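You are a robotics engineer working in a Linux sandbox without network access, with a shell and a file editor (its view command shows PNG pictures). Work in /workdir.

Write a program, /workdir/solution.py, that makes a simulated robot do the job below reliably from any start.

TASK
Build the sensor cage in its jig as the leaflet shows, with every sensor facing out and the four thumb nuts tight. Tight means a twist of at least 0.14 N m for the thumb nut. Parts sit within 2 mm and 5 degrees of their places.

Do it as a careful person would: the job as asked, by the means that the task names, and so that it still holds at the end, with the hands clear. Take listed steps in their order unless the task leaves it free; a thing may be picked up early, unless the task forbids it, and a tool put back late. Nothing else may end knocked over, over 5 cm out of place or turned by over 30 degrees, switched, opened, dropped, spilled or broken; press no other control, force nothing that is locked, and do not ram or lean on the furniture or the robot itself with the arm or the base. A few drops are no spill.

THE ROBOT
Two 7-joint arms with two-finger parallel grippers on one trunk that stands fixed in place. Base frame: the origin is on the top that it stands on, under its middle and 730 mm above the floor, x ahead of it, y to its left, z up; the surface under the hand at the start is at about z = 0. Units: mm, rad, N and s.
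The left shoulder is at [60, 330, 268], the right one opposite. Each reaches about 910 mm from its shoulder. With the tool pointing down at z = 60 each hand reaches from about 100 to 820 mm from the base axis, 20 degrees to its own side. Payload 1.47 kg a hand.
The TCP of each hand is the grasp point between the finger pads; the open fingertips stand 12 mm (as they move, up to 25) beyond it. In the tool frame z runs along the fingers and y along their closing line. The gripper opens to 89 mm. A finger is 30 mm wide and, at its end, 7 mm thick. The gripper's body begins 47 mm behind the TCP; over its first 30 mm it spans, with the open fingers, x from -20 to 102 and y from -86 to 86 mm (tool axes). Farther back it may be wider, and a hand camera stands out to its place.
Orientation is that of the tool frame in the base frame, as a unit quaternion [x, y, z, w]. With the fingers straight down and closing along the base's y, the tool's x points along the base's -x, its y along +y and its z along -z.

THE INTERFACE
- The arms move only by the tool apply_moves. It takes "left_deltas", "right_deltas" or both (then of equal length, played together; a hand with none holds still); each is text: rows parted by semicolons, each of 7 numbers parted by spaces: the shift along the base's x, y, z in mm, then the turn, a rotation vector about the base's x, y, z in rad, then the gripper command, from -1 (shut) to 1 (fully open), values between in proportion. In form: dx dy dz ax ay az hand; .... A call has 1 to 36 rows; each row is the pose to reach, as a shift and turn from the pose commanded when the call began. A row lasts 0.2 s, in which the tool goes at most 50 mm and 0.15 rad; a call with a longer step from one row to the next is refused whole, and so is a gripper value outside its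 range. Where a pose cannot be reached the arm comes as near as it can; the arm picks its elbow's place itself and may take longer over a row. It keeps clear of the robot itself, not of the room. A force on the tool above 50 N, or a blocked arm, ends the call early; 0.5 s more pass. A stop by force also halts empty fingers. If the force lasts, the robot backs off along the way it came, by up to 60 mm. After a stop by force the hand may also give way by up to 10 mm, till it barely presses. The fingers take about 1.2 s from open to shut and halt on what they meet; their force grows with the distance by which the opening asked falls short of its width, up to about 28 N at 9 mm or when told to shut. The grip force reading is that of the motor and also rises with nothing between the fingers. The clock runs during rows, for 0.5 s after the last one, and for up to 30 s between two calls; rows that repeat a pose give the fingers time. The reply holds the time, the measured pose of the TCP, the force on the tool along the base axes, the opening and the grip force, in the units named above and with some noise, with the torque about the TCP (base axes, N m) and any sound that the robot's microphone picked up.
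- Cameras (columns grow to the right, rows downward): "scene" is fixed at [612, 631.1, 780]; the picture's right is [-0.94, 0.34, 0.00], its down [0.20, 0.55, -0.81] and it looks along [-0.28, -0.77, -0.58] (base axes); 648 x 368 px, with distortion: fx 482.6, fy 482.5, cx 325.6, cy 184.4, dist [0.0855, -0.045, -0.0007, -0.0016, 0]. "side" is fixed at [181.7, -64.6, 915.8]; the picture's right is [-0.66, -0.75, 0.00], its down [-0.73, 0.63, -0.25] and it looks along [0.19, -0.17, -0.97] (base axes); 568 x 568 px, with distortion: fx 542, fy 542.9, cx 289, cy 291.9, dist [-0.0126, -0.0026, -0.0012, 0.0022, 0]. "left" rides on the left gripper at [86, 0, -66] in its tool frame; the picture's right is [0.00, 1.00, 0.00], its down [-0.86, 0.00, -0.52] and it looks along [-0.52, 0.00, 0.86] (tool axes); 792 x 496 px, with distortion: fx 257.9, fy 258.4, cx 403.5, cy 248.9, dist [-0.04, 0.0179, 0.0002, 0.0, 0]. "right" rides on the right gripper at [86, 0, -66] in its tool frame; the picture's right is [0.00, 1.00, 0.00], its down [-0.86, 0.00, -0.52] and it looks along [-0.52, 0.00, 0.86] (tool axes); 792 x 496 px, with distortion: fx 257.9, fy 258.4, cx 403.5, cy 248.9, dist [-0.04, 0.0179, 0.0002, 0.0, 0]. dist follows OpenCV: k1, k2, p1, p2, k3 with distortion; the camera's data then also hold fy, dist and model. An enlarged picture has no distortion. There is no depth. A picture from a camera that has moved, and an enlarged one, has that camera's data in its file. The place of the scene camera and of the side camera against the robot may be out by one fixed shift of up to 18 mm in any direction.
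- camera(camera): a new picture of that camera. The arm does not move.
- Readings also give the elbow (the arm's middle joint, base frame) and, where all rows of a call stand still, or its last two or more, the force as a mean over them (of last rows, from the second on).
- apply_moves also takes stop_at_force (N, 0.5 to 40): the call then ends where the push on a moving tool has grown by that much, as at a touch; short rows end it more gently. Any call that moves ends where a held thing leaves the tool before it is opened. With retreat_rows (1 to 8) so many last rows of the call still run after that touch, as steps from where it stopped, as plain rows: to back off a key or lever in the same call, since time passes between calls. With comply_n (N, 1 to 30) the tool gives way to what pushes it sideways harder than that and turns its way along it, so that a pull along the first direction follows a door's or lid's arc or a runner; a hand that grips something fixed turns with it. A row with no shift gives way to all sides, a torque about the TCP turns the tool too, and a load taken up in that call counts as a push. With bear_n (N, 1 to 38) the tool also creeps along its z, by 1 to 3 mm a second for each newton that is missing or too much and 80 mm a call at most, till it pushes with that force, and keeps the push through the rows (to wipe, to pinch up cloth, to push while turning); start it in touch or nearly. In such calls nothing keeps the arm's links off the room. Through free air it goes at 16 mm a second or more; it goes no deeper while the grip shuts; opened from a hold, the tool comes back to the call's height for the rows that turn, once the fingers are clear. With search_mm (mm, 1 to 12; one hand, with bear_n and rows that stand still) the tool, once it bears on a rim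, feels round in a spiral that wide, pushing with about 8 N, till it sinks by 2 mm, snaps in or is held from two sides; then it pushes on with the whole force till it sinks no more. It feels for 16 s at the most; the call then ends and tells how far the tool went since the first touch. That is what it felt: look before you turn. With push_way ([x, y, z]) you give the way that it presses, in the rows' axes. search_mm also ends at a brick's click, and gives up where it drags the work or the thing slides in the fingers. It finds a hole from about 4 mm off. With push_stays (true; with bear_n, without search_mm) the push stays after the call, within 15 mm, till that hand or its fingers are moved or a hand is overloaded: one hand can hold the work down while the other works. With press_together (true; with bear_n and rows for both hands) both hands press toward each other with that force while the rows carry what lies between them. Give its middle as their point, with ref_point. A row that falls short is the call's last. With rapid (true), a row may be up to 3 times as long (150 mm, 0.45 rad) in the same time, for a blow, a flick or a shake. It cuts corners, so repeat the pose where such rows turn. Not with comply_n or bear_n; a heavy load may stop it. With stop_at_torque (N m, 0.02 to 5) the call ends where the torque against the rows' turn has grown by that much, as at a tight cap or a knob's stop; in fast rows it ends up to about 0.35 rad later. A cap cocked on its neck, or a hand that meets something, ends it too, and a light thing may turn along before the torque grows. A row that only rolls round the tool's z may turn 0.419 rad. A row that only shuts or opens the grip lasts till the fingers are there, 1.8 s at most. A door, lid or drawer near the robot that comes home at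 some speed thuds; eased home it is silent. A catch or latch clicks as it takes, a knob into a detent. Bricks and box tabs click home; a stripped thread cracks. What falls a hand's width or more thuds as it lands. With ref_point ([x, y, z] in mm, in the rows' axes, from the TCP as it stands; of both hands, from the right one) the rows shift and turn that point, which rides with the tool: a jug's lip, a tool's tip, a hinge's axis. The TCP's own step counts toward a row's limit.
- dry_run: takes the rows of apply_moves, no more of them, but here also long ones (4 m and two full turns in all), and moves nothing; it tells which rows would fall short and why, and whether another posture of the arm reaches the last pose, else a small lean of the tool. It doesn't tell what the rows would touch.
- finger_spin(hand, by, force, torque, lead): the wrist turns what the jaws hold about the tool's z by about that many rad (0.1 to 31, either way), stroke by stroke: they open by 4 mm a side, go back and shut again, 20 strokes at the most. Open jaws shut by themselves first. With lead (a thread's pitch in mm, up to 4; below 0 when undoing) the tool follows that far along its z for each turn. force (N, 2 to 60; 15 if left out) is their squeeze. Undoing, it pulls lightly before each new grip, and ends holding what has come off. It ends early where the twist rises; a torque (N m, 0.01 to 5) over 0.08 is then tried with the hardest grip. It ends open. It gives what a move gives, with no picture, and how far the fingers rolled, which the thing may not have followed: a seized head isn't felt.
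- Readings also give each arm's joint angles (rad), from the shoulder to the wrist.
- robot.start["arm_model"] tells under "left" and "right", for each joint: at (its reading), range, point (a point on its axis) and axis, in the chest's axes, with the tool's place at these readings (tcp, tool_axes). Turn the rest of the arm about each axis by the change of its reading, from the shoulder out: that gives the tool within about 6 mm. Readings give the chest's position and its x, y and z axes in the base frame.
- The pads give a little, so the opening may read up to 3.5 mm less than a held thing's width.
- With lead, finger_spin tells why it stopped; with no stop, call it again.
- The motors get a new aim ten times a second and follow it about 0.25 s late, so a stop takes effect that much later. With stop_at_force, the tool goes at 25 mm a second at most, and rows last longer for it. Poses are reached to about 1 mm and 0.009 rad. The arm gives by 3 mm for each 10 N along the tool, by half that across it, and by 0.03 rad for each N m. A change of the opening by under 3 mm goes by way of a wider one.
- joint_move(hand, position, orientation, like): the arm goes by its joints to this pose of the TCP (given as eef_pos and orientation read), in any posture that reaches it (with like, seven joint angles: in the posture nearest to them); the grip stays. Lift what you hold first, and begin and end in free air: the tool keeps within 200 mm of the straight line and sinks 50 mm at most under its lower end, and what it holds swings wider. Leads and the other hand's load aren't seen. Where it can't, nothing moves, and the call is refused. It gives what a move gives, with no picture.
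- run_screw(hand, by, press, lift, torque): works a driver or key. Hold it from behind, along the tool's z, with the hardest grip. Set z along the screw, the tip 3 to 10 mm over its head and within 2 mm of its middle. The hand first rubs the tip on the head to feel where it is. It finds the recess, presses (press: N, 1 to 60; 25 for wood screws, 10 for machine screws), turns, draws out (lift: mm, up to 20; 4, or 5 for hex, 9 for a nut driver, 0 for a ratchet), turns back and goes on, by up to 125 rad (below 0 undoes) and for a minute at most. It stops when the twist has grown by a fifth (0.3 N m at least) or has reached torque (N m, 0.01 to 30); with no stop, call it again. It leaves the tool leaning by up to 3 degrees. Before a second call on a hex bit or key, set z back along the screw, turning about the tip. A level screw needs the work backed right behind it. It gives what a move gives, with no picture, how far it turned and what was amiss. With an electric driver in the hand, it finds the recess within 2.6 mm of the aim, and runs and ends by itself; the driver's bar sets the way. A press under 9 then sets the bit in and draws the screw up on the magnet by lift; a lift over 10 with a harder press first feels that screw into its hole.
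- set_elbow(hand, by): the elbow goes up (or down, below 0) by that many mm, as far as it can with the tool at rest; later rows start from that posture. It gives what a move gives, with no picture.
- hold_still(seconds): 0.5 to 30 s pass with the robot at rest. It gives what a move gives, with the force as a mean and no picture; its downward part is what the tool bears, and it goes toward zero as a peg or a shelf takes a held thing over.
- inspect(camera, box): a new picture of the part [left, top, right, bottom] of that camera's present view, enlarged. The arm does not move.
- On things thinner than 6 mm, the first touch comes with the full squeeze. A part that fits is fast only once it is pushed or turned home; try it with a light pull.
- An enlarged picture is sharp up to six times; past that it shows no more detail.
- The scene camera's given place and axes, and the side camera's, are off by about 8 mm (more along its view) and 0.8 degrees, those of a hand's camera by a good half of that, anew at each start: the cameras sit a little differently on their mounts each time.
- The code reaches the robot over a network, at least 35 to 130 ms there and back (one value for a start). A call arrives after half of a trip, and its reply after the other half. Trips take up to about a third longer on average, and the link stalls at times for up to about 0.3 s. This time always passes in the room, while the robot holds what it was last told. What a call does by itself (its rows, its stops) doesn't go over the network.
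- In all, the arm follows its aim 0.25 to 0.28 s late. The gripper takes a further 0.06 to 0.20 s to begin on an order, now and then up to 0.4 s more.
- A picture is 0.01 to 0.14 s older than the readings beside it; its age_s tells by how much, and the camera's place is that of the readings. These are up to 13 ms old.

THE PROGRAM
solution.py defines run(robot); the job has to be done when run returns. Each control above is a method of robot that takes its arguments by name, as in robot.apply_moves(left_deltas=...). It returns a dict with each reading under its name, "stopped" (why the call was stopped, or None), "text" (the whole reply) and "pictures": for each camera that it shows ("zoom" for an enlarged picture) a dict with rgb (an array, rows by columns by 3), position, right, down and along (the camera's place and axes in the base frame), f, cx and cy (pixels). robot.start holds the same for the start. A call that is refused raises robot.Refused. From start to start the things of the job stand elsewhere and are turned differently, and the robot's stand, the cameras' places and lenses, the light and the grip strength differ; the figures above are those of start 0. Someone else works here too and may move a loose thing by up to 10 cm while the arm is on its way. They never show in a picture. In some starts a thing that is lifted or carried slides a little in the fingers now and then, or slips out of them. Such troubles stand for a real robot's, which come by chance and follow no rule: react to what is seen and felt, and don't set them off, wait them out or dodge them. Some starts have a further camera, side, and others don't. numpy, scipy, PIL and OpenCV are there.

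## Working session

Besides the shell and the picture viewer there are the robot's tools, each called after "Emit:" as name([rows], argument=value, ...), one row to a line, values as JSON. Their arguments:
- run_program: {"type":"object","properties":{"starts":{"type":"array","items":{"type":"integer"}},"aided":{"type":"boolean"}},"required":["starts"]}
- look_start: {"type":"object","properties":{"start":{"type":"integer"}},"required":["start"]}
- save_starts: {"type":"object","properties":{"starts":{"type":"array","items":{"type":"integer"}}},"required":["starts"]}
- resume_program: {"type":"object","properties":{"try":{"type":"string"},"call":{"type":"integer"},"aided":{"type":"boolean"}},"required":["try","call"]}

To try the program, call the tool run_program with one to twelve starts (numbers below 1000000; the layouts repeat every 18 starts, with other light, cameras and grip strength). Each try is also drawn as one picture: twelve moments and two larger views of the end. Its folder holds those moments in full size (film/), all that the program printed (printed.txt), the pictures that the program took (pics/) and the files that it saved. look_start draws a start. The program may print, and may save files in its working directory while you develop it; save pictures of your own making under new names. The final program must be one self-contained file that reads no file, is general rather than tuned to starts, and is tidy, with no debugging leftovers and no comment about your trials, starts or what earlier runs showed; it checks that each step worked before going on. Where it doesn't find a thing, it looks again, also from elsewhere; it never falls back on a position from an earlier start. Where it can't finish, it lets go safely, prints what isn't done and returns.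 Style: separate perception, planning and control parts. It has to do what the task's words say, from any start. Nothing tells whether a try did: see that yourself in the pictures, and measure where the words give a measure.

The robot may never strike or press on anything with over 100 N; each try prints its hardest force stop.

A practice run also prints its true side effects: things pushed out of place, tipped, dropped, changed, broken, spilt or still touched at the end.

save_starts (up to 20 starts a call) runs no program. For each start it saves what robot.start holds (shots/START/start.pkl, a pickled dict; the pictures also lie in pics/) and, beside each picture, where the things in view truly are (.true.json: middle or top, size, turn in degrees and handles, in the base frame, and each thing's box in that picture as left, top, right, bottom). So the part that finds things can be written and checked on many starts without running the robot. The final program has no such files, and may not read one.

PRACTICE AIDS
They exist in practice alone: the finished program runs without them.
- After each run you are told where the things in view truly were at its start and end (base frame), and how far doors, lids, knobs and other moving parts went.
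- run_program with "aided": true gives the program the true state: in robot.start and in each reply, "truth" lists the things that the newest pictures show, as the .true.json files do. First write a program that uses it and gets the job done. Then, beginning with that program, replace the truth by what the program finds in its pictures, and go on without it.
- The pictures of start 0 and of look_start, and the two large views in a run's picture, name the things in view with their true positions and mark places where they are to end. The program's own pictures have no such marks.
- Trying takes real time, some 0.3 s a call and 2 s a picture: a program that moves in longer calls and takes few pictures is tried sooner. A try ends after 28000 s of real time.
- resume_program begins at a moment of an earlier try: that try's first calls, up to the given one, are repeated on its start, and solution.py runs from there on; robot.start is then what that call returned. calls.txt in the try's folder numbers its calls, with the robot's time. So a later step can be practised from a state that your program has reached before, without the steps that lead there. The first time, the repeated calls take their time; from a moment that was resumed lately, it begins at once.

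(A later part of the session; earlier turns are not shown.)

View /workdir/dev/v.png

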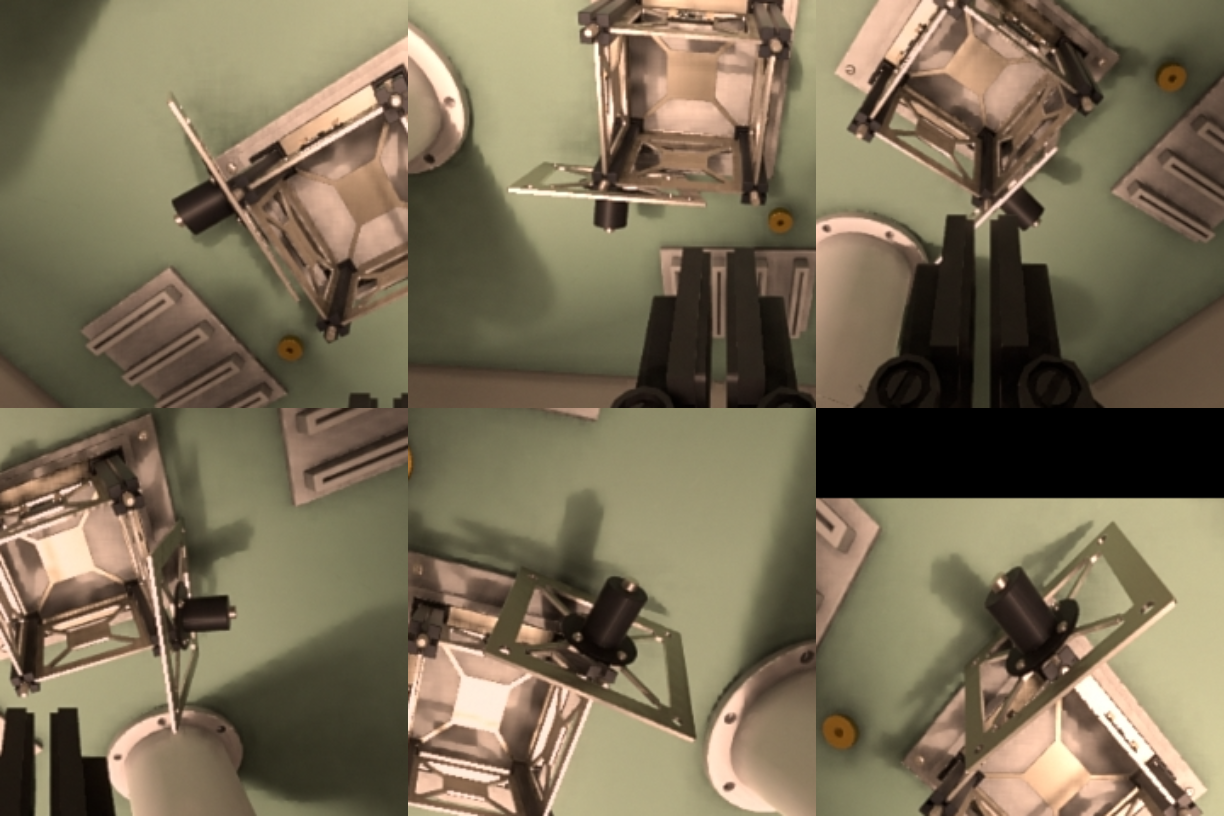

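```bash
cd /workdir/dev; ls; wc -l src/*; cat build.sh; grep -n "is_possible" src/*
```

```text
base.py
base2.py
build.sh
cal008.pkl
data.py
dbg.py
drops.py
ed.py
fake.py
fake13.py
fake_out.txt
fitjig.py
hunt.py
jm.py
jm2.py
lg
lib.py
m.py
m_left.png
m_right.png
m_scene.png
m_side.png
mkres.py
mont.py
nospin.py
src
src_v1
src_v2
src_v3
src_v4
src_v5
src_v6
t.py
t1.py
t10.py
t11.py
t12.py
t13.py
t14.py
t15.py
t16.py
t17.py
t18.py
t19.py
t2.py
t20.py
t21.py
t22.py
t23.py
t3.py
t30.py
t31.py
t32.py
t33.py
t34.py
t35.py
t36.py
t37.py
t4.py
t5.py
t6.py
t7.py
t8.py
t9.py
tr
truth.py
v.png
v1.png
vis.py
x1.py
x10.py
x11.py
x2.py
x3.py
x4.py
x5.py
x6.py
x7.py
x8.py
x9.py
x_jig.npy
xr.py
   216 src/a_geometry.py
   113 src/b_parts.py
   242 src/c_perception.py
   233 src/d_search.py
   328 src/e_kinds.py
    73 src/f_kinematics.py
   328 src/g_planner.py
   149 src/h_control.py
   386 src/i_task.py
  2068 total
#!/bin/bash
# usage: build.sh [extra files]
cd /workdir/dev; cat src/[a-z]_*.py "$@" > /workdir/solution.py; python -m py_compile /workdir/solution.py
src/i_task.py:40:    def is_possible(self, kind, part):
src/i_task.py:170:        for _, part in distinct([found for found in scans if self.is_possible(kind, found[1])], kind)[:12]:
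```

```bash
cd /workdir/dev; cat src/i_task.py
```

```text
# ======================================================================================
# The job
# ======================================================================================

FEELERS = ((0, 0), (0, 0.6), (0, -0.6), (1, 0), (-1, 0), (0, 1.2), (0, -1.2),   # offsets in a seat's frame
           (0, 1.8), (0, -1.8), (2, 0), (-2, 0), (0, 2.4), (0, -2.4))


class Builder:
    PATIENCE = 16       # steps that may go by without a part being fitted

    def __init__(self, robot):
        self.robot = robot
        self.hand, self.idle_hand = Hand(robot, 'right'), Hand(robot, 'left')
        self.arm = self.hand.arm
        self.eye, self.space = Eye(robot, self.hand), Space(self.arm)
        self.kinds = [Post(), Panel(), Lid(), Nut()]
        self.homes = {kind: [] for kind in self.kinds}      # where the parts were laid out
        self.loose = {kind: [] for kind in self.kinds}      # where they are believed to be, the next one first
        self.lost = {kind: [] for kind in self.kinds}       # where one stood before it slipped, and may again
        self.fitted = {kind: {} for kind in self.kinds}     # by the number of the seat
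        self.tight, self.mistaken = set(), []
        self.jig, self.spots, self.load = None, [], NO_LOAD
        self.doubt = None                                   # a place where things may not be as believed

    # ---------------------------------------------------------------- what is where

    def free_seats(self, kind):
        return {number: seat for number, seat in enumerate(kind.seats(self.jig)) if number not in self.fitted[kind]}

    def stand_ins(self, kind, part):
        """Rough solids for the known parts, other than this one."""
        return [solid for other_kind in self.kinds for other in (*self.loose[other_kind], *self.fitted[other_kind].values())
                if other_kind is not kind or kind.apart(part, other) for solid in placed(other_kind.stand_in, other)]

    def scenery(self, kind, part):
        solids = placed(JIG_STAND_IN, self.jig, HIDES) + self.stand_ins(kind, part)
        return [solid for solid in solids if np.linalg.norm(solid.centre - kind.middle(part)) < 130] + kind.cover(part)

    def is_possible(self, kind, part):
        """Whether a loose part can be there: on the near bench, and neither in the jig's plate nor in a fitted part."""
        middle = kind.middle(part)
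        return (middle[0] - self.jig[0, 3] < 232 and JIG_STAND_IN[0].distance(apply(inverse(self.jig), middle)) > 3
                and all(kind.apart(part, other) for other in self.fitted[kind].values()))

    def planner(self, kind, part):
        """A planner for this part, among all the others."""
        self.space.things = placed(JIG_STAND_IN, self.jig) + self.stand_ins(kind, part)
        return Planner(self.space, kind, self.free_seats(kind), self.spots)

    # ---------------------------------------------------------------- getting about

    def rise(self):
        clear = self.space.over(self.hand.aim, self.load)
        if clear[2, 3] > self.hand.aim[2, 3] + 4 and not self.hand.move(clear):
            raise Trouble('the hand could not rise')

    def travel(self, target, angles):
        self.rise()
        for route in self.space.routes(self.hand.angles, angles, self.load) if angles is not None else ():
            with contextlib.suppress(self.robot.Refused):
                for waypoint in route:
                    self.hand.swing(self.arm.forward(waypoint)[0], waypoint)
                return self.hand.swing(target, angles)
        raise Trouble('the arm found no way there')

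    @contextlib.contextmanager
    def trying(self, tool):
        """Notes a pose of the tool that leads to trouble, so that later plans avoid it."""
        try:
            yield
        except Dropped:
            raise
        except Trouble:
            self.space.failed.append(tool)
            raise

    def release(self, opening):
        self.hand.open(opening)
        self.load = NO_LOAD
        self.hand.move(drawn_back(self.hand.aim, BACK_OFF))

    def get_ready(self):
        """Parks the left hand in front of its own shoulder, and brings the right one over the work."""
        left, right = self.idle_hand, self.hand
        left.move(pose(left.arm.shoulder * (1, 1, 0) + (290, 0, 330))
                  @ upright(0, 0, 0, -left.arm.bearing(left.pose[:3, 3])) @ pose(rotvec=rotvec_of(left.pose)), 45)
        right.open(4)
        angles = np.r_[self.space.visit([tool_at(self.space.hub + 320 * Z, 0)], right.angles)[1][:6], right.angles[6]]
        right.swing(self.arm.forward(angles)[0], angles)

    def stand_clear(self):
        """Lets go of anything held on the first thing below, and takes the hand up and away."""
        if self.hand.held_width is not None:
            self.hand.move(raised(self.hand.aim, -self.hand.aim[2, 3]), 4, stop_at_force=4)
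            self.release(min(self.hand.held_width + 12, Hand.WIDEST))
        next(self.ring(self.space.hub, 300, [0]), None)

    # ---------------------------------------------------------------- looking round

    def ring(self, centre, height, bearings):
        """Takes the hand over a place, with the camera at each bearing from straight out that it can get to."""
        for bearing in sorted(bearings, key=lambda bearing: bearing * np.sign(self.hand.angles[6])):
            target = tool_at((*centre[:2], height), self.arm.bearing(centre) + bearing)
            with contextlib.suppress(Trouble):
                self.travel(target, self.space.visit([target], self.hand.angles)[1])
                yield bearing

    def look_round(self, centre, height=310, bearings=np.arange(-2.5, 2.6, 1.0)):
        views = [self.eye.wide() for _ in self.ring(centre, height, bearings)]
        if len(views) < 2:
            raise Trouble('the hand could not look round')
        return views

    def survey(self, views):
        """The bench round the jig as seen from above."""
        top = TopView(views, self.jig[:2, 3] - (380, 340), self.jig[:2, 3] + (250, 380), 2.0)
        self.spots = free_spots(top, self.jig, self.arm.shoulder)
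        return top

    def measure_jig(self, near):
        """Finds the exact place of the jig and of the camera on its mount. Gives wide views of the bench."""
        eye, self.space.middle = self.eye, near
        views = self.look_round(self.space.hub)
        seen = sight_jig(views, near, 110)
        if len(seen) < 2:
            raise Trouble('the jig was not seen again')
        wide, sightings = zip(*seen)
        jig, eye.mount, _ = calibrate(wide, sightings[0], np.eye(4), (4, 3, 2, 1.5), sightings)
        outline = apply(jig, list(itertools.product((-56, 56), (-56, 56), (SOCKET_FLOOR, BOLT_TOP))))
        close = []
        for height, bearings in ((260, (-1, 1)), (175, (-2, 0, 2))):
            close += [eye.close(outline) for _ in self.ring(self.arm.outward(jig[:3, 3], 240), height, bearings)]
        jig, eye.mount, support = calibrate(close, jig, eye.mount, (2, 1, 0.6, 0.4))
        if support < 0.55:
            raise Trouble('the jig could not be measured')
        self.jig, self.space.middle, self.hand.elbow_limit = jig, jig[:3, 3], jig[1, 3] - ELBOW_ROOM - 10
        for view in views:
            view.mount = eye.mount
        return views

    def take_stock(self):
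        """Finds the jig, from other places if need be, and then the parts round it."""
        hub = self.space.hub
        for shift, height in (((0, 0), 310), ((-30, -60), 270), ((40, 90), 270), ((0, 0), 240)):
            try:
                centre = self.arm.outward(hub + (*shift, 0), 270)
                seen = sight_jig(self.look_round(centre, height, (-2.1, 0, 2.1)), centre, 280)
                if seen:
                    top = self.survey(self.measure_jig(seen[0][1][:3, 3]))
                    break
            except Trouble as trouble:
                print(f'Looking again: {trouble}.')
        else:
            raise Trouble('the jig was not found')
        for kind in self.kinds:
            guesses = [guess for guess in kind.guesses(top) if gap(guess, self.jig) > 70]
            self.homes[kind] = guesses[:len(self.free_seats(kind))]
            self.loose[kind] = list(self.homes[kind])

    def hunt(self, kind, place):
        """Looks round a place for the parts of this kind that are not yet fitted, however they lie."""
        self.hand.move(raised(self.hand.aim, max(0.0, 240 - self.hand.aim[2, 3])))
        self.hand.open(4)
        views = self.look_round(self.space.vantage(place), 240)
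        top, seats = self.survey(views), self.free_seats(kind).values()
        leads = [*kind.leads(top, self.homes[kind]), *((part, STRAY_SLACK) for part in (*self.loose[kind], *seats))]
        scans = [scan(views, kind.shape, guess, slack, kind.cover(guess)) for guess, slack in leads]
        sightings = [(0.5, part) for part in self.loose[kind]] + [(0.48, part) for part in self.lost[kind]]
        for _, part in distinct([found for found in scans if self.is_possible(kind, found[1])], kind)[:12]:
            support, part = kind.refine(views, part, (2, 1.2), self.scenery(kind, part))
            sightings.append((kind.merit(support, part, top), part))
        sightings = [(merit - 0.12 * sum(not kind.apart(part, other) for other in self.mistaken), part) for merit, part in sightings]
        parts = [part for merit, part in distinct(sightings, kind) if merit > 0.35][:len(seats)]
        self.loose[kind] = sorted(parts, key=lambda part: np.linalg.norm(kind.middle(part)[:2] - place[:2]))

    def examine(self, kind, guess):
        """Looks closely from two sides. Gives the part's pose and the views."""
        views = []
        for look, angles in self.planner(kind, guess).looks(guess, self.hand.angles):
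            with contextlib.suppress(Trouble), self.trying(look):
                self.travel(look, angles)
                views.append(self.eye.close(kind.bounds(guess, max(kind.slack) + 4)))
        support, part = kind.locate(views, guess, self.scenery(kind, guess)) if views else (0, None)
        if support < 0.45:
            self.mistaken.append(guess)
            raise Trouble('it is not where it was expected')
        return kind.oriented(views, part), views

    # ---------------------------------------------------------------- picking

    def approach(self, kind, views, pickup):
        """Brings the open fingers round the part, after a last look. Gives the part's pose."""
        hand, pinch, part, scenery = self.hand, pickup.pinch, pickup.part, self.scenery(kind, pickup.part)
        self.travel(self.space.over(drawn_back(pickup.tool, BACK_OFF)), pickup.angles)
        hand.set_opening(pinch.opening)
        hand.reach(drawn_back(pickup.tool, BACK_OFF))
        view = self.eye.close(kind.bounds(part, 6))
        support, seen = kind.refine([view], part, (2.5, 1.2, 0.6), scenery)
        if support < 0.3:
            raise Trouble('it is no longer there')
        part = kind.straightened(kind.refine([*views, view], part, (2, 1, 0.6), scenery)[1])
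        grasp = part @ inverse(pickup.part) @ pickup.tool
        hand.move(drawn_back(grasp, BACK_OFF - 10))
        hand.move(grasp, 4, stop_at_force=6)
        if np.linalg.norm(hand.pose[:3, 3] - grasp[:3, 3]) > (6 if hand.stopped else 4):
            if hand.fell_short:
                self.doubt = None
            hand.move(drawn_back(grasp, BACK_OFF))
            raise Trouble('the fingers did not get there')
        if pinch.floor == 0:
            hand.move(raised(hand.aim, -6), 1, stop_at_force=3)
        return part

    def pick(self, kind, views, pickup):
        """Takes up the part; gives its pose in the tool's frame."""
        hand, pinch = self.hand, pickup.pinch
        part = self.approach(kind, views, pickup)
        try:
            hand.grip(pinch.width)
            hold = squeezed(inverse(hand.pose) @ part, pinch)
            self.load = kind.bounds(hold)
            hand.lift()
        except Trouble:
            self.release(pinch.opening)
            raise
        self.rise()
        return self.in_hand(kind, hold)

    def in_hand(self, kind, hold):
        """The part's pose in the tool's frame, corrected if it has moved in the fingers."""
        part = self.hand.pose @ hold
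        view = self.eye.close(np.vstack([kind.bounds(part, 10), kind.bounds(raised(part, -kind.slide))]))
        support, seen = kind.in_fingers(view, hold)
        if support > 0.45 and np.linalg.norm(kind.bounds(seen) - kind.bounds(hold), axis=1).max() > 2.5:
            hold = seen
        self.load = kind.bounds(hold)
        return hold

    # ---------------------------------------------------------------- placing

    def set_down(self, goal):
        self.hand.move(raised(goal, 25), 10, stop_at_force=4)
        self.hand.move(raised(goal, -1), 1.5, stop_at_force=4)

    def enter(self, kind, seat, hold):
        """Feels round for the way into the seat. Gives the goal of the tool as corrected by that, or None."""
        hand, goal = self.hand, seat @ inverse(hold)
        hand.move(raised(goal, self.hand.aim[2, 3] - goal[2, 3]))
        hand.reach(raised(goal, kind.entry + 20))
        if not hand.move(raised(goal, kind.entry + 4), 2, stop_at_force=5):     # it hangs lower than it was seen to
            goal = raised(goal, hand.pose[2, 3] - goal[2, 3] - kind.entry)
        for offset in FEELERS:
            aim = pose(seat[:3, :2] @ offset) @ goal
            hand.move(raised(aim, kind.entry + 4), 3)
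            hand.move(raised(aim, kind.entry - 6), 0.7, stop_at_force=5)
            if hand.pose[2, 3] - goal[2, 3] < kind.entry - kind.way_in:
                return aim
        return None

    def push_home(self, kind, goal, delivery):
        """Takes a part that has entered its seat as far as the hand is to take it. Tells whether it can be let go."""
        hand, short = self.hand, delivery.let_go[2, 3] - delivery.part[2, 3]
        if isinstance(kind, Nut):
            hand.follow([wound(hand.aim, delivery.part, angle) for angle in np.linspace(0, FIRST_TURN, 7)])
            return True
        if short > 1:
            return hand.move(raised(goal, short), 4, stop_at_force=12)
        if kind.entry < 20 or hand.move(raised(goal, 8), 4, stop_at_force=12):
            hand.move(raised(goal, -4), 1, stop_at_force=10)
        return hand.pose[2, 3] - goal[2, 3] < max(3, kind.entry - 25)

    def insert(self, kind, hold, delivery):
        for _ in range(2):
            hold = self.in_hand(kind, hold)
            self.rise()
            goal = self.enter(kind, delivery.part, hold)
            if goal is not None and self.push_home(kind, goal, delivery):
                return
            self.rise()
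        raise Trouble('it does not go in')

    def deliver(self, kind, planner, hold, pinch):
        """Takes the part to a seat or sets it aside; gives its pose there."""
        delivery = planner.delivery(self.hand.pose @ hold, self.hand.pose, pinch, self.hand.angles)
        if delivery.part is None:
            raise Trouble('there is nowhere to take it')
        goal = delivery.let_go @ inverse(hold)
        with self.trying(goal):
            self.travel(self.space.over(goal, self.load), delivery.angles)
            if delivery.seat is None:
                self.set_down(goal)
            else:
                self.insert(kind, hold, delivery)
        return delivery.part

    def carry(self, kind, part, views):
        """Takes a part on towards its seat, or back if that fails. Gives its new pose."""
        planner = self.planner(kind, part)
        pickup = planner.plan(kind.straightened(part), self.hand.angles)[1]
        if pickup is None:
            self.mistaken.append(part)
            raise Trouble('there is no way to carry it')
        with self.trying(pickup.tool):
            hold = self.pick(kind, views, pickup)
        try:
            part = self.deliver(kind, planner, hold, pickup.pinch)
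        except Dropped:
            raise
        except Trouble as trouble:
            print(f'Putting the {kind.name} back: {trouble}.')
            self.travel(self.space.over(pickup.tool, self.load), pickup.angles)
            self.set_down(pickup.tool)
        self.release(pickup.pinch.opening)
        return part

    def tighten(self, kind, seat, way, views):
        """Runs a nut that is `way` mm over its seat down the bolt till the twist is reached."""
        pickup = self.planner(kind, seat).twist(raised(seat, way), self.hand.angles)
        if pickup.tool is None:
            raise Trouble('there is no room to turn it')
        with self.trying(pickup.tool):
            self.approach(kind, views, pickup)
            tight = self.hand.screw(max(way, 0.0), pickup.angles)
            self.release(pickup.pinch.opening)
            if not tight:
                raise Trouble('it does not come tight')

    # ---------------------------------------------------------------- step by step

    def step(self, kind):
        """Looks at the next part: notes it as fitted if it is, and takes it further if not."""
        guess = self.loose[kind].pop(0)
        self.doubt = kind.middle(guess)
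        part, views = self.examine(kind, guess)
        seat, place = min(self.free_seats(kind).items(), key=lambda seat: gap(seat[1], part))
        if kind.sits(part, place) and (not isinstance(kind, Nut) or seat in self.tight):
            self.fitted[kind][seat] = part
        elif isinstance(kind, Nut) and kind.sits(part, place, kind.entry + 2):
            self.loose[kind].insert(0, place)
            self.tighten(kind, place, part[2, 3] - place[2, 3], views)
            self.tight.add(seat)
        else:
            self.loose[kind].insert(0, part)
            self.loose[kind][0] = self.carry(kind, part, views)
        self.doubt = None

    def fit_all(self, kind):
        elsewhere = itertools.cycle(apply(self.jig, np.c_[np.vstack([(0, 0), circle(170, sides=5)]), np.zeros(6)]))
        patience = self.PATIENCE
        while self.free_seats(kind):
            if not patience:
                raise Trouble(f'a {kind.name} could not be fitted')
            done = len(self.fitted[kind])
            try:
                if self.doubt is not None or not self.loose[kind]:
                    place, self.doubt = next(elsewhere) if self.doubt is None else self.doubt, None
                    self.hunt(kind, place)
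                else:
                    self.step(kind)
            except Dropped:
                print(f'A {kind.name} slipped out of the fingers.')
                self.load, self.doubt = NO_LOAD, self.hand.pose[:3, 3]
                self.lost[kind] = [self.loose[kind].pop(0)]
            except (Trouble, self.robot.Refused) as trouble:
                print(f'Trouble with a {kind.name}: {trouble}.')
                if self.hand.held_width is not None:
                    self.stand_clear()
            patience = patience - 1 if len(self.fitted[kind]) == done else self.PATIENCE

    def build(self):
        try:
            self.get_ready()
            self.take_stock()
            for kind in self.kinds:
                self.fit_all(kind)
            print('The cage is built and its four thumb nuts are tight.')
        except (Trouble, self.robot.Refused) as trouble:
            counts = ', '.join(f'{len(kind.seats(np.eye(4))) - len(self.fitted[kind])} x {kind.name}' for kind in self.kinds)
            print(f'Not finished: {trouble}. Still to be fitted: {counts}.')
        with contextlib.suppress(Trouble, self.robot.Refused):
            self.stand_clear()


def run(robot):
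    Builder(robot).build()
```

```bash
cd /workdir/dev; cat src/e_kinds.py
```

```text
# ======================================================================================
# The kinds of parts: how each is recognised, where it is held and where it belongs
# ======================================================================================

class Pinch(NamedTuple):
    """A place to hold a part, in its own frame."""
    point: np.ndarray
    closing: np.ndarray
    width: float
    opening: float
    depth: float            # how far past the point the fingertips go, the floor permitting
    floor: float = 2.0      # how near they may come to what the part rests on; at 0 they feel for it
    cost: float = 0.0
    firm: bool = True       # whether it holds the part well enough to put it in its seat


def corners(jig, height):
    return [jig @ upright(0, 0, 0, k * QUARTER) @ upright(BOLT_AT, BOLT_AT, height) for k in range(4)]


def is_upright(part):
    return part[2, 2] > math.cos(0.1)


def stands(part):
    return part[2, 2] > 0.7


def distinct(sightings, kind):
    """Of (score, pose) pairs that stand for the same part, only the best; the best first."""
    kept = []
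    for score, part in sorted(sightings, key=first, reverse=True):
        if all(kind.apart(part, other) for _, other in kept):
            kept.append((score, part))
    return kept


def squeezed(hold, pinch):
    """The pose in the tool's frame into which the shutting fingers push a part."""
    point, closing = apply(hold, pinch.point), hold[:3, :3] @ pinch.closing
    return pose(-point[1] * Y) @ turn_about(point, aligning(closing, np.sign(closing[1]) * Y)) @ hold


STRAY_SLACK = (5, 5, 5, 0.12, 0.12, 0.12)
STRAY_SPREAD = (2, 2, 3, 0.06, 0.06, 0.1)


class Kind:
    """Each kind has `guesses` for its parts as they are laid out, and `leads` for those that have strayed."""

    look_turn = 0.7                             # the camera swings this far to both sides of a part
    slack = (12, 12, 2, 0.02, 0.02, 0.28)       # how far a guess may be off, along and about the part's axes
    spread = (3, 3, 4, 0.02, 0.02, 0.1)         # the same, once it has been scanned for
    slide = 24                                  # how far it can be seen to have slid in the fingers
    way_in = 4.0                                # how far it goes past the mouth of its seat once it has found it
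    stances = (Z,)                              # the directions that point up when a part is set aside

    def bounds(self, part, margin=0.0):
        points = self.shape.points
        low, high = points.min(0) - margin, points.max(0) + margin
        return apply(part, list(itertools.product(*zip(low, high))))

    def middle(self, part):
        return apply(part, self.shape.middle)

    def foot(self, part):
        return apply(part, self.shape.points)[:, 2].min()

    def apart(self, part, other):
        return np.linalg.norm(self.middle(part) - self.middle(other)) > 11

    def turned(self, part, rotvec):
        return part @ turn_about(self.shape.middle, rotvec)

    def straightened(self, part):
        """A part that all but stands upright, turned about its middle till it does."""
        return turn_about(self.middle(part), aligning(part[:3, 2], Z)) @ part if is_upright(part) else part

    def stance(self, up, middle, yaw):
        return upright(*middle, yaw) @ pose(rotvec=aligning(up, Z)) @ pose(-self.shape.middle)

    def variants(self, guess):
        """(pose, slack) for what is hard to tell from the guess at a distance."""
        return [(guess, self.slack)]

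    def merit(self, support, part, top):
        """How much to believe in a part that was seen from a distance."""
        return support

    def twins(self, part):
        """Poses that come to the same."""
        return [part]

    def refine(self, views, guess, reaches, scenery):
        return fit(views, self.shape, guess, self.spread if is_upright(guess) else STRAY_SPREAD, reaches, scenery)

    def locate(self, views, guess, scenery):
        """(support, pose) of the part in close views of the guess."""
        scans = sorted((scan(views, self.shape, *variant, scenery) for variant in self.variants(guess)), key=first)
        starts = [guess, *(part for _, part in scans[-3:]), scan(views, self.shape, guess, STRAY_SLACK, scenery)[1]]
        return max((self.refine(views, start, (2.5, 1.5, 1, 0.6), scenery) for start in starts), key=first)

    def in_fingers(self, view, hold):
        """(support, pose in the tool's frame) of a held part, which may have slid down or turned between the pads."""
        def settle(start, spread, doubt):
            support, found = fit([view], self.shape, start, spread, (2, 1, 0.6), frame=frame)
            return support - doubt, found

        part, frame = view.tool @ hold, view.tool @ pose(18 * Z)
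        fits = [settle(raised(part, -fall), (0.5, 0.5, 2, 0.005, 0.01, 0.005), 0.05 if fall else 0.0)
                for fall in range(0, self.slide + 1, 3)]
        for fall in range(0, self.slide, 8) if max(fits, key=first)[0] < 0.75 else ():
            turned = scan([view], self.shape, raised(part, -fall), (8, 0, 5, 0, 0.25, 0), frame=frame)[1]
            fits.append(settle(turned, (2, 0.5, 3, 0.01, 0.05, 0.01), 0.1))
        support, part = max(fits, key=first)
        return support, inverse(view.tool) @ part

    def cover(self, part):
        """What may hide some of the part where it stands."""
        return []

    def oriented(self, views, part):
        return part

    def seatings(self, seat):
        return [seat @ upright(0, 0, 0, k * QUARTER) for k in range(4)]

    def reserve(self, seat):
        """The cost of using up a seat that is better kept till last."""
        return 0.0

    def sits(self, part, seat):
        turn = min(np.linalg.norm(rotvec_of(inverse(seating) @ part)) for seating in self.seatings(seat))
        return np.abs(self.middle(part) - self.middle(seat)).max() < 2.5 and turn < 0.09

    def rests(self, spot):
        """Poses in which the part can be set down there."""
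        for up, yaw in itertools.product(self.stances, turns(2 * math.pi, 45)):
            rest = self.stance(up, spot, yaw)
            yield raised(rest, -self.foot(rest))

    def props(self, seat):
        """Poses in which the part can be stood up next to a free seat."""
        return []

    def topple(self, rest):
        """How far tilted a part may be let go, and still fall into this rest."""
        return 0.0


class Post(Kind):
    name, shape = 'corner post', POST
    entry = BOLT_TOP - SOCKET_FLOOR
    stand_in = [box(-7.4, 7.4, -7.4, 7.4, 0, POST_HEIGHT, DARK)]
    pinches = [Pinch(height * Z, closing, POST_WIDTH, 28, 15) for height in (45, 61) for closing in (X, Y)]
    stances = (Z, X, Y, -X, -Y)

    def guesses(self, top):
        return [upright(x, y, BOARD_TOP) for score, x, y, _ in search_posts(top, 6) if score > 0.25]

    def leads(self, top, homes):
        for _, x, y, _ in search_posts(top, 6):
            for (variant, _), tilt in itertools.product(self.variants(upright(x, y, 4)), (0.03, 0.25)):
                yield variant, (7, 7, 5, tilt, tilt, 0.3)
        for height in (10, 20):
            for _, x, y, yaw in search_lying_posts(top, height + 5, 5):
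                yield self.stance(-X, (x, y, height), yaw), (7, 4, 7, 0.08, 0.25, 0.15)

    def variants(self, guess):
        return [(guess @ upright(0, 0, 0, yaw), self.slack) for yaw in turns(QUARTER, 30)]

    def twins(self, part):
        return [twin for twin in (part, self.turned(part, math.pi * X)) if twin[2, 2] > -0.5]

    def seats(self, jig):
        return corners(jig, SOCKET_FLOOR)


class Panel(Kind):
    """Once its sensor has been found, a panel's y axis points to that side."""

    name, shape = 'sensor panel', PANEL
    look_turn = 1.1
    slack = (12, 12, 2, 0.05, 0.01, 0.04)
    spread = (2, 2, 1, 0.04, 0.01, 0.04)
    slide = 0                                   # the hand camera sees a held panel edge on
    entry = SOCKET_FLOOR + POST_HEIGHT - SOCKET_TOP
    stand_in = [box(-39.3, 39.3, -1, 1, 0, PANEL_HEIGHT, HIDES)]
    pinches = ([Pinch(np.array((x, 0, z)), Y, PANEL_THICKNESS, 16, 8.5)
                for x, z in ((0, 61.5), (0, 8.5), (-30.8, 35), (30.8, 35))]
               + [Pinch(np.array((0, 3.5, 35)), X, 27.3, 36, 1.7, 0, 3, firm=False),
                  Pinch(56 * Z, X, PANEL_WIDTH, 87, 5, 0, 6), Pinch(35 * Z, Z, PANEL_HEIGHT, 80, 5, 0, 6)])
    stances = (Y, -Y)

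    def guesses(self, top):
        _, x, y, yaw = search_rack(top, 1)[0]
        return [upright(x, y, RACK_FLOOR, yaw) @ upright(0, slot) for slot in RACK_SLOTS]

    def leads(self, top, homes):
        slots = [part for _, part in distinct([(0, slot) for slot in homes + self.guesses(top)], self)]
        for slot, along, tilt in itertools.product(slots, (-36, 0, 36), (-0.42, -0.21, 0, 0.21, 0.42)):
            yield slot @ pose((along, 0, 2), (tilt, 0, 0)), (18, 12, 4, 0.11, 0.02, 0.06)
        for height in (5, 18):
            for _, x, y, yaw in search_flat_panels(top, height, 3):
                yield self.stance(Y, (x, y, height), yaw), (3, 7, 3, 0.25, 0.05, 0.25)

    def twins(self, part):
        return [twin for twin in (part, self.turned(part, math.pi * Y)) if twin[2, 2] > -0.5]

    def foot(self, part):
        return min(super().foot(part), apply(part, (0, SENSOR_HEIGHT, PANEL_HEIGHT / 2))[2])

    def cover(self, part):
        return placed([box(-46, 46, -6, 6, -5, RAIL_HEIGHT, HIDES)], part) if stands(part) else []

    def oriented(self, views, part):
        return part if sensor_evidence(views, part) > 0 else self.turned(part, math.pi * Z)

    def seats(self, jig):
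        return [jig @ upright(0, 0, 0, k * QUARTER) @ upright(0, BOLT_AT, SOCKET_TOP) for k in range(4)]

    def seatings(self, seat):
        return [seat]

    def reserve(self, seat):
        """A panel that has fallen flat goes in with the hand leaning, for which there is most room at the sides."""
        return 3 * seat[1, 1] ** 2

    def props(self, seat):
        """It leans on the two posts from outside, with its foot on the bench."""
        prop = seat @ pose((0, 32, -SOCKET_TOP), (0.3, 0, 0))
        return [prop, self.turned(prop, math.pi * Z)]

    def topple(self, rest):
        return 0.0 if stands(rest) else 0.9


class Lid(Kind):
    """It is held by its hub. Upside down, it is shifted by the hub's flange and turned over by its rim."""

    name, shape = 'slip ring panel', LID
    slack = (8, 8, 2, 0.01, 0.01, 0.05)
    spread = (3, 3, 2, 0.02, 0.02, 0.05)
    entry = BOLT_TOP - SOCKET_FLOOR - POST_HEIGHT
    stand_in = [*fourfold([box(41, 53, -53, 53, 0, LID_THICKNESS, HIDES),
                           prism([(11, 12), (12, 11), (41, 40), (40, 41)], 0, LID_THICKNESS, HIDES)]),
                cone(0, 0, 2, LID_HEIGHT, 11, 11, HIDES, 8)]
    pinches = ([Pinch(19 * Z, upright(0, 0, 0, yaw)[:3, 0], HUB_WIDTH, 38, 11) for yaw in turns(math.pi, 22.5)]
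               + [Pinch(np.array((x, y, 1)), Z, LID_THICKNESS, 16, 8, firm=False) for x, y in circle(46, sides=4)]
               + [Pinch(3 * Z, X, FLANGE_WIDTH, 54, 7, cost=4, firm=False)])
    stances = (Z, np.array((0, math.sin(LID_TILT), -math.cos(LID_TILT))))

    def guesses(self, top):
        return [upright(x, y, 0, yaw) for score, x, y, yaw in search_lid(top, 2) if score > 0.15]

    def leads(self, top, homes):
        """Right way up, or upside down on its hub and one of its edges."""
        for _, x, y, yaw in search_lid(top, 3):
            yield upright(x, y, 6, yaw), (5, 5, 8, 0.2, 0.2, 0.04)
            for k, shift in itertools.product(range(4), (-4, 10)):
                fallen = upright(x, y, 0, yaw + k * QUARTER) @ pose((0, shift, 0), (math.pi - LID_TILT, 0, 0))
                yield raised(fallen, -self.foot(fallen)), (8, 9, 5, 0.06, 0.06, 0.12)

    def seats(self, jig):
        return [raised(jig, SOCKET_FLOOR + POST_HEIGHT)]

    def topple(self, rest):
        return 0.6 if stands(rest) else 0.0


class Nut(Kind):
    name, shape = 'thumb nut', NUT
    slack = (7, 7, 8, 0.14, 0.14, 0)
    spread = (3, 3, 4, 0.06, 0.06, 0)
    slide, way_in = 10, -2.0
    entry = BOLT_TOP - SOCKET_FLOOR - POST_HEIGHT - LID_THICKNESS
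    stand_in = [cone(0, 0, 0, NUT_HEIGHT, 9.6, 9.6, HIDES, 8)]
    pinches = [Pinch(7.5 * Z, X, NUT_WIDTH, 29, 5)]
    stances = (Z, Y, -Y)

    def guesses(self, top):
        return [upright(x, y, BOARD_TOP / 2) for score, x, y, _ in search_nuts(top, 6) if score > 0.25]

    def leads(self, top, homes):
        spots = np.maximum(yellow_spots(top, 8), yellow_spots(top, 20))
        peaks = search_nuts(top, 6) + top.peaks(lambda yaw: spots, [0], 8, 15)
        for _, guess in distinct([(-rank, upright(x, y, 6)) for rank, (_, x, y, _) in enumerate(peaks)], self):
            yield from self.variants(guess)

    def variants(self, guess):
        """Upright, upside down, and on its side."""
        level = self.stance(Z, self.middle(guess), 0)
        return ([(level, self.slack), (self.turned(level, math.pi * X), self.slack)]
                + [(self.stance(Y, self.middle(guess), yaw), (7, 8, 7, 0.1, 0.27, 0)) for yaw in turns(2 * math.pi, 30)])

    def merit(self, support, part, top):
        middle = self.middle(part)
        return (support + top.value_at(yellow_spots(top, middle[2]), middle)) / 2

    def twins(self, part):
        level = math.atan2(-part[2, 0], part[2, 1]) if tilt_of(part) > 0.1 else 0.0
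        return [part @ upright(0, 0, 0, level + yaw) for yaw in turns(math.pi, 22.5)]

    def seats(self, jig):
        return corners(jig, SOCKET_FLOOR + POST_HEIGHT + LID_THICKNESS)

    def seatings(self, seat):
        return [seat @ upright(0, 0, 0, yaw) for yaw in turns(2 * math.pi, 22.5)]

    def sits(self, part, seat, height=2.0):
        return gap(part, seat) < 2.5 and abs(part[2, 3] - seat[2, 3]) < height and part[2, 2] > math.cos(0.2)

    def topple(self, rest):
        return 0.45 if is_upright(rest) else 0.2


def sensor_evidence(views, panel):
    """Above zero if the sensor is on the panel's +y face: its board is speckled, the back of the panel plain."""
    x, z = np.meshgrid(np.arange(-11, 11, 0.3), np.arange(-6, 6, 0.6) + PANEL_HEIGHT / 2)
    total = 0.0
    for view in views:
        face = np.sign(apply(inverse(panel), view.camera[:3, 3])[1])
        points = apply(panel, np.dstack([x, np.full(x.shape, 2.0 * face), z]))
        patch = brightness(sample(view.rgb, view.project(points)).astype(np.float32))
        total += face * (np.abs(patch - cv2.blur(patch, (15, 1))).mean() - 0.05)
    return total
```

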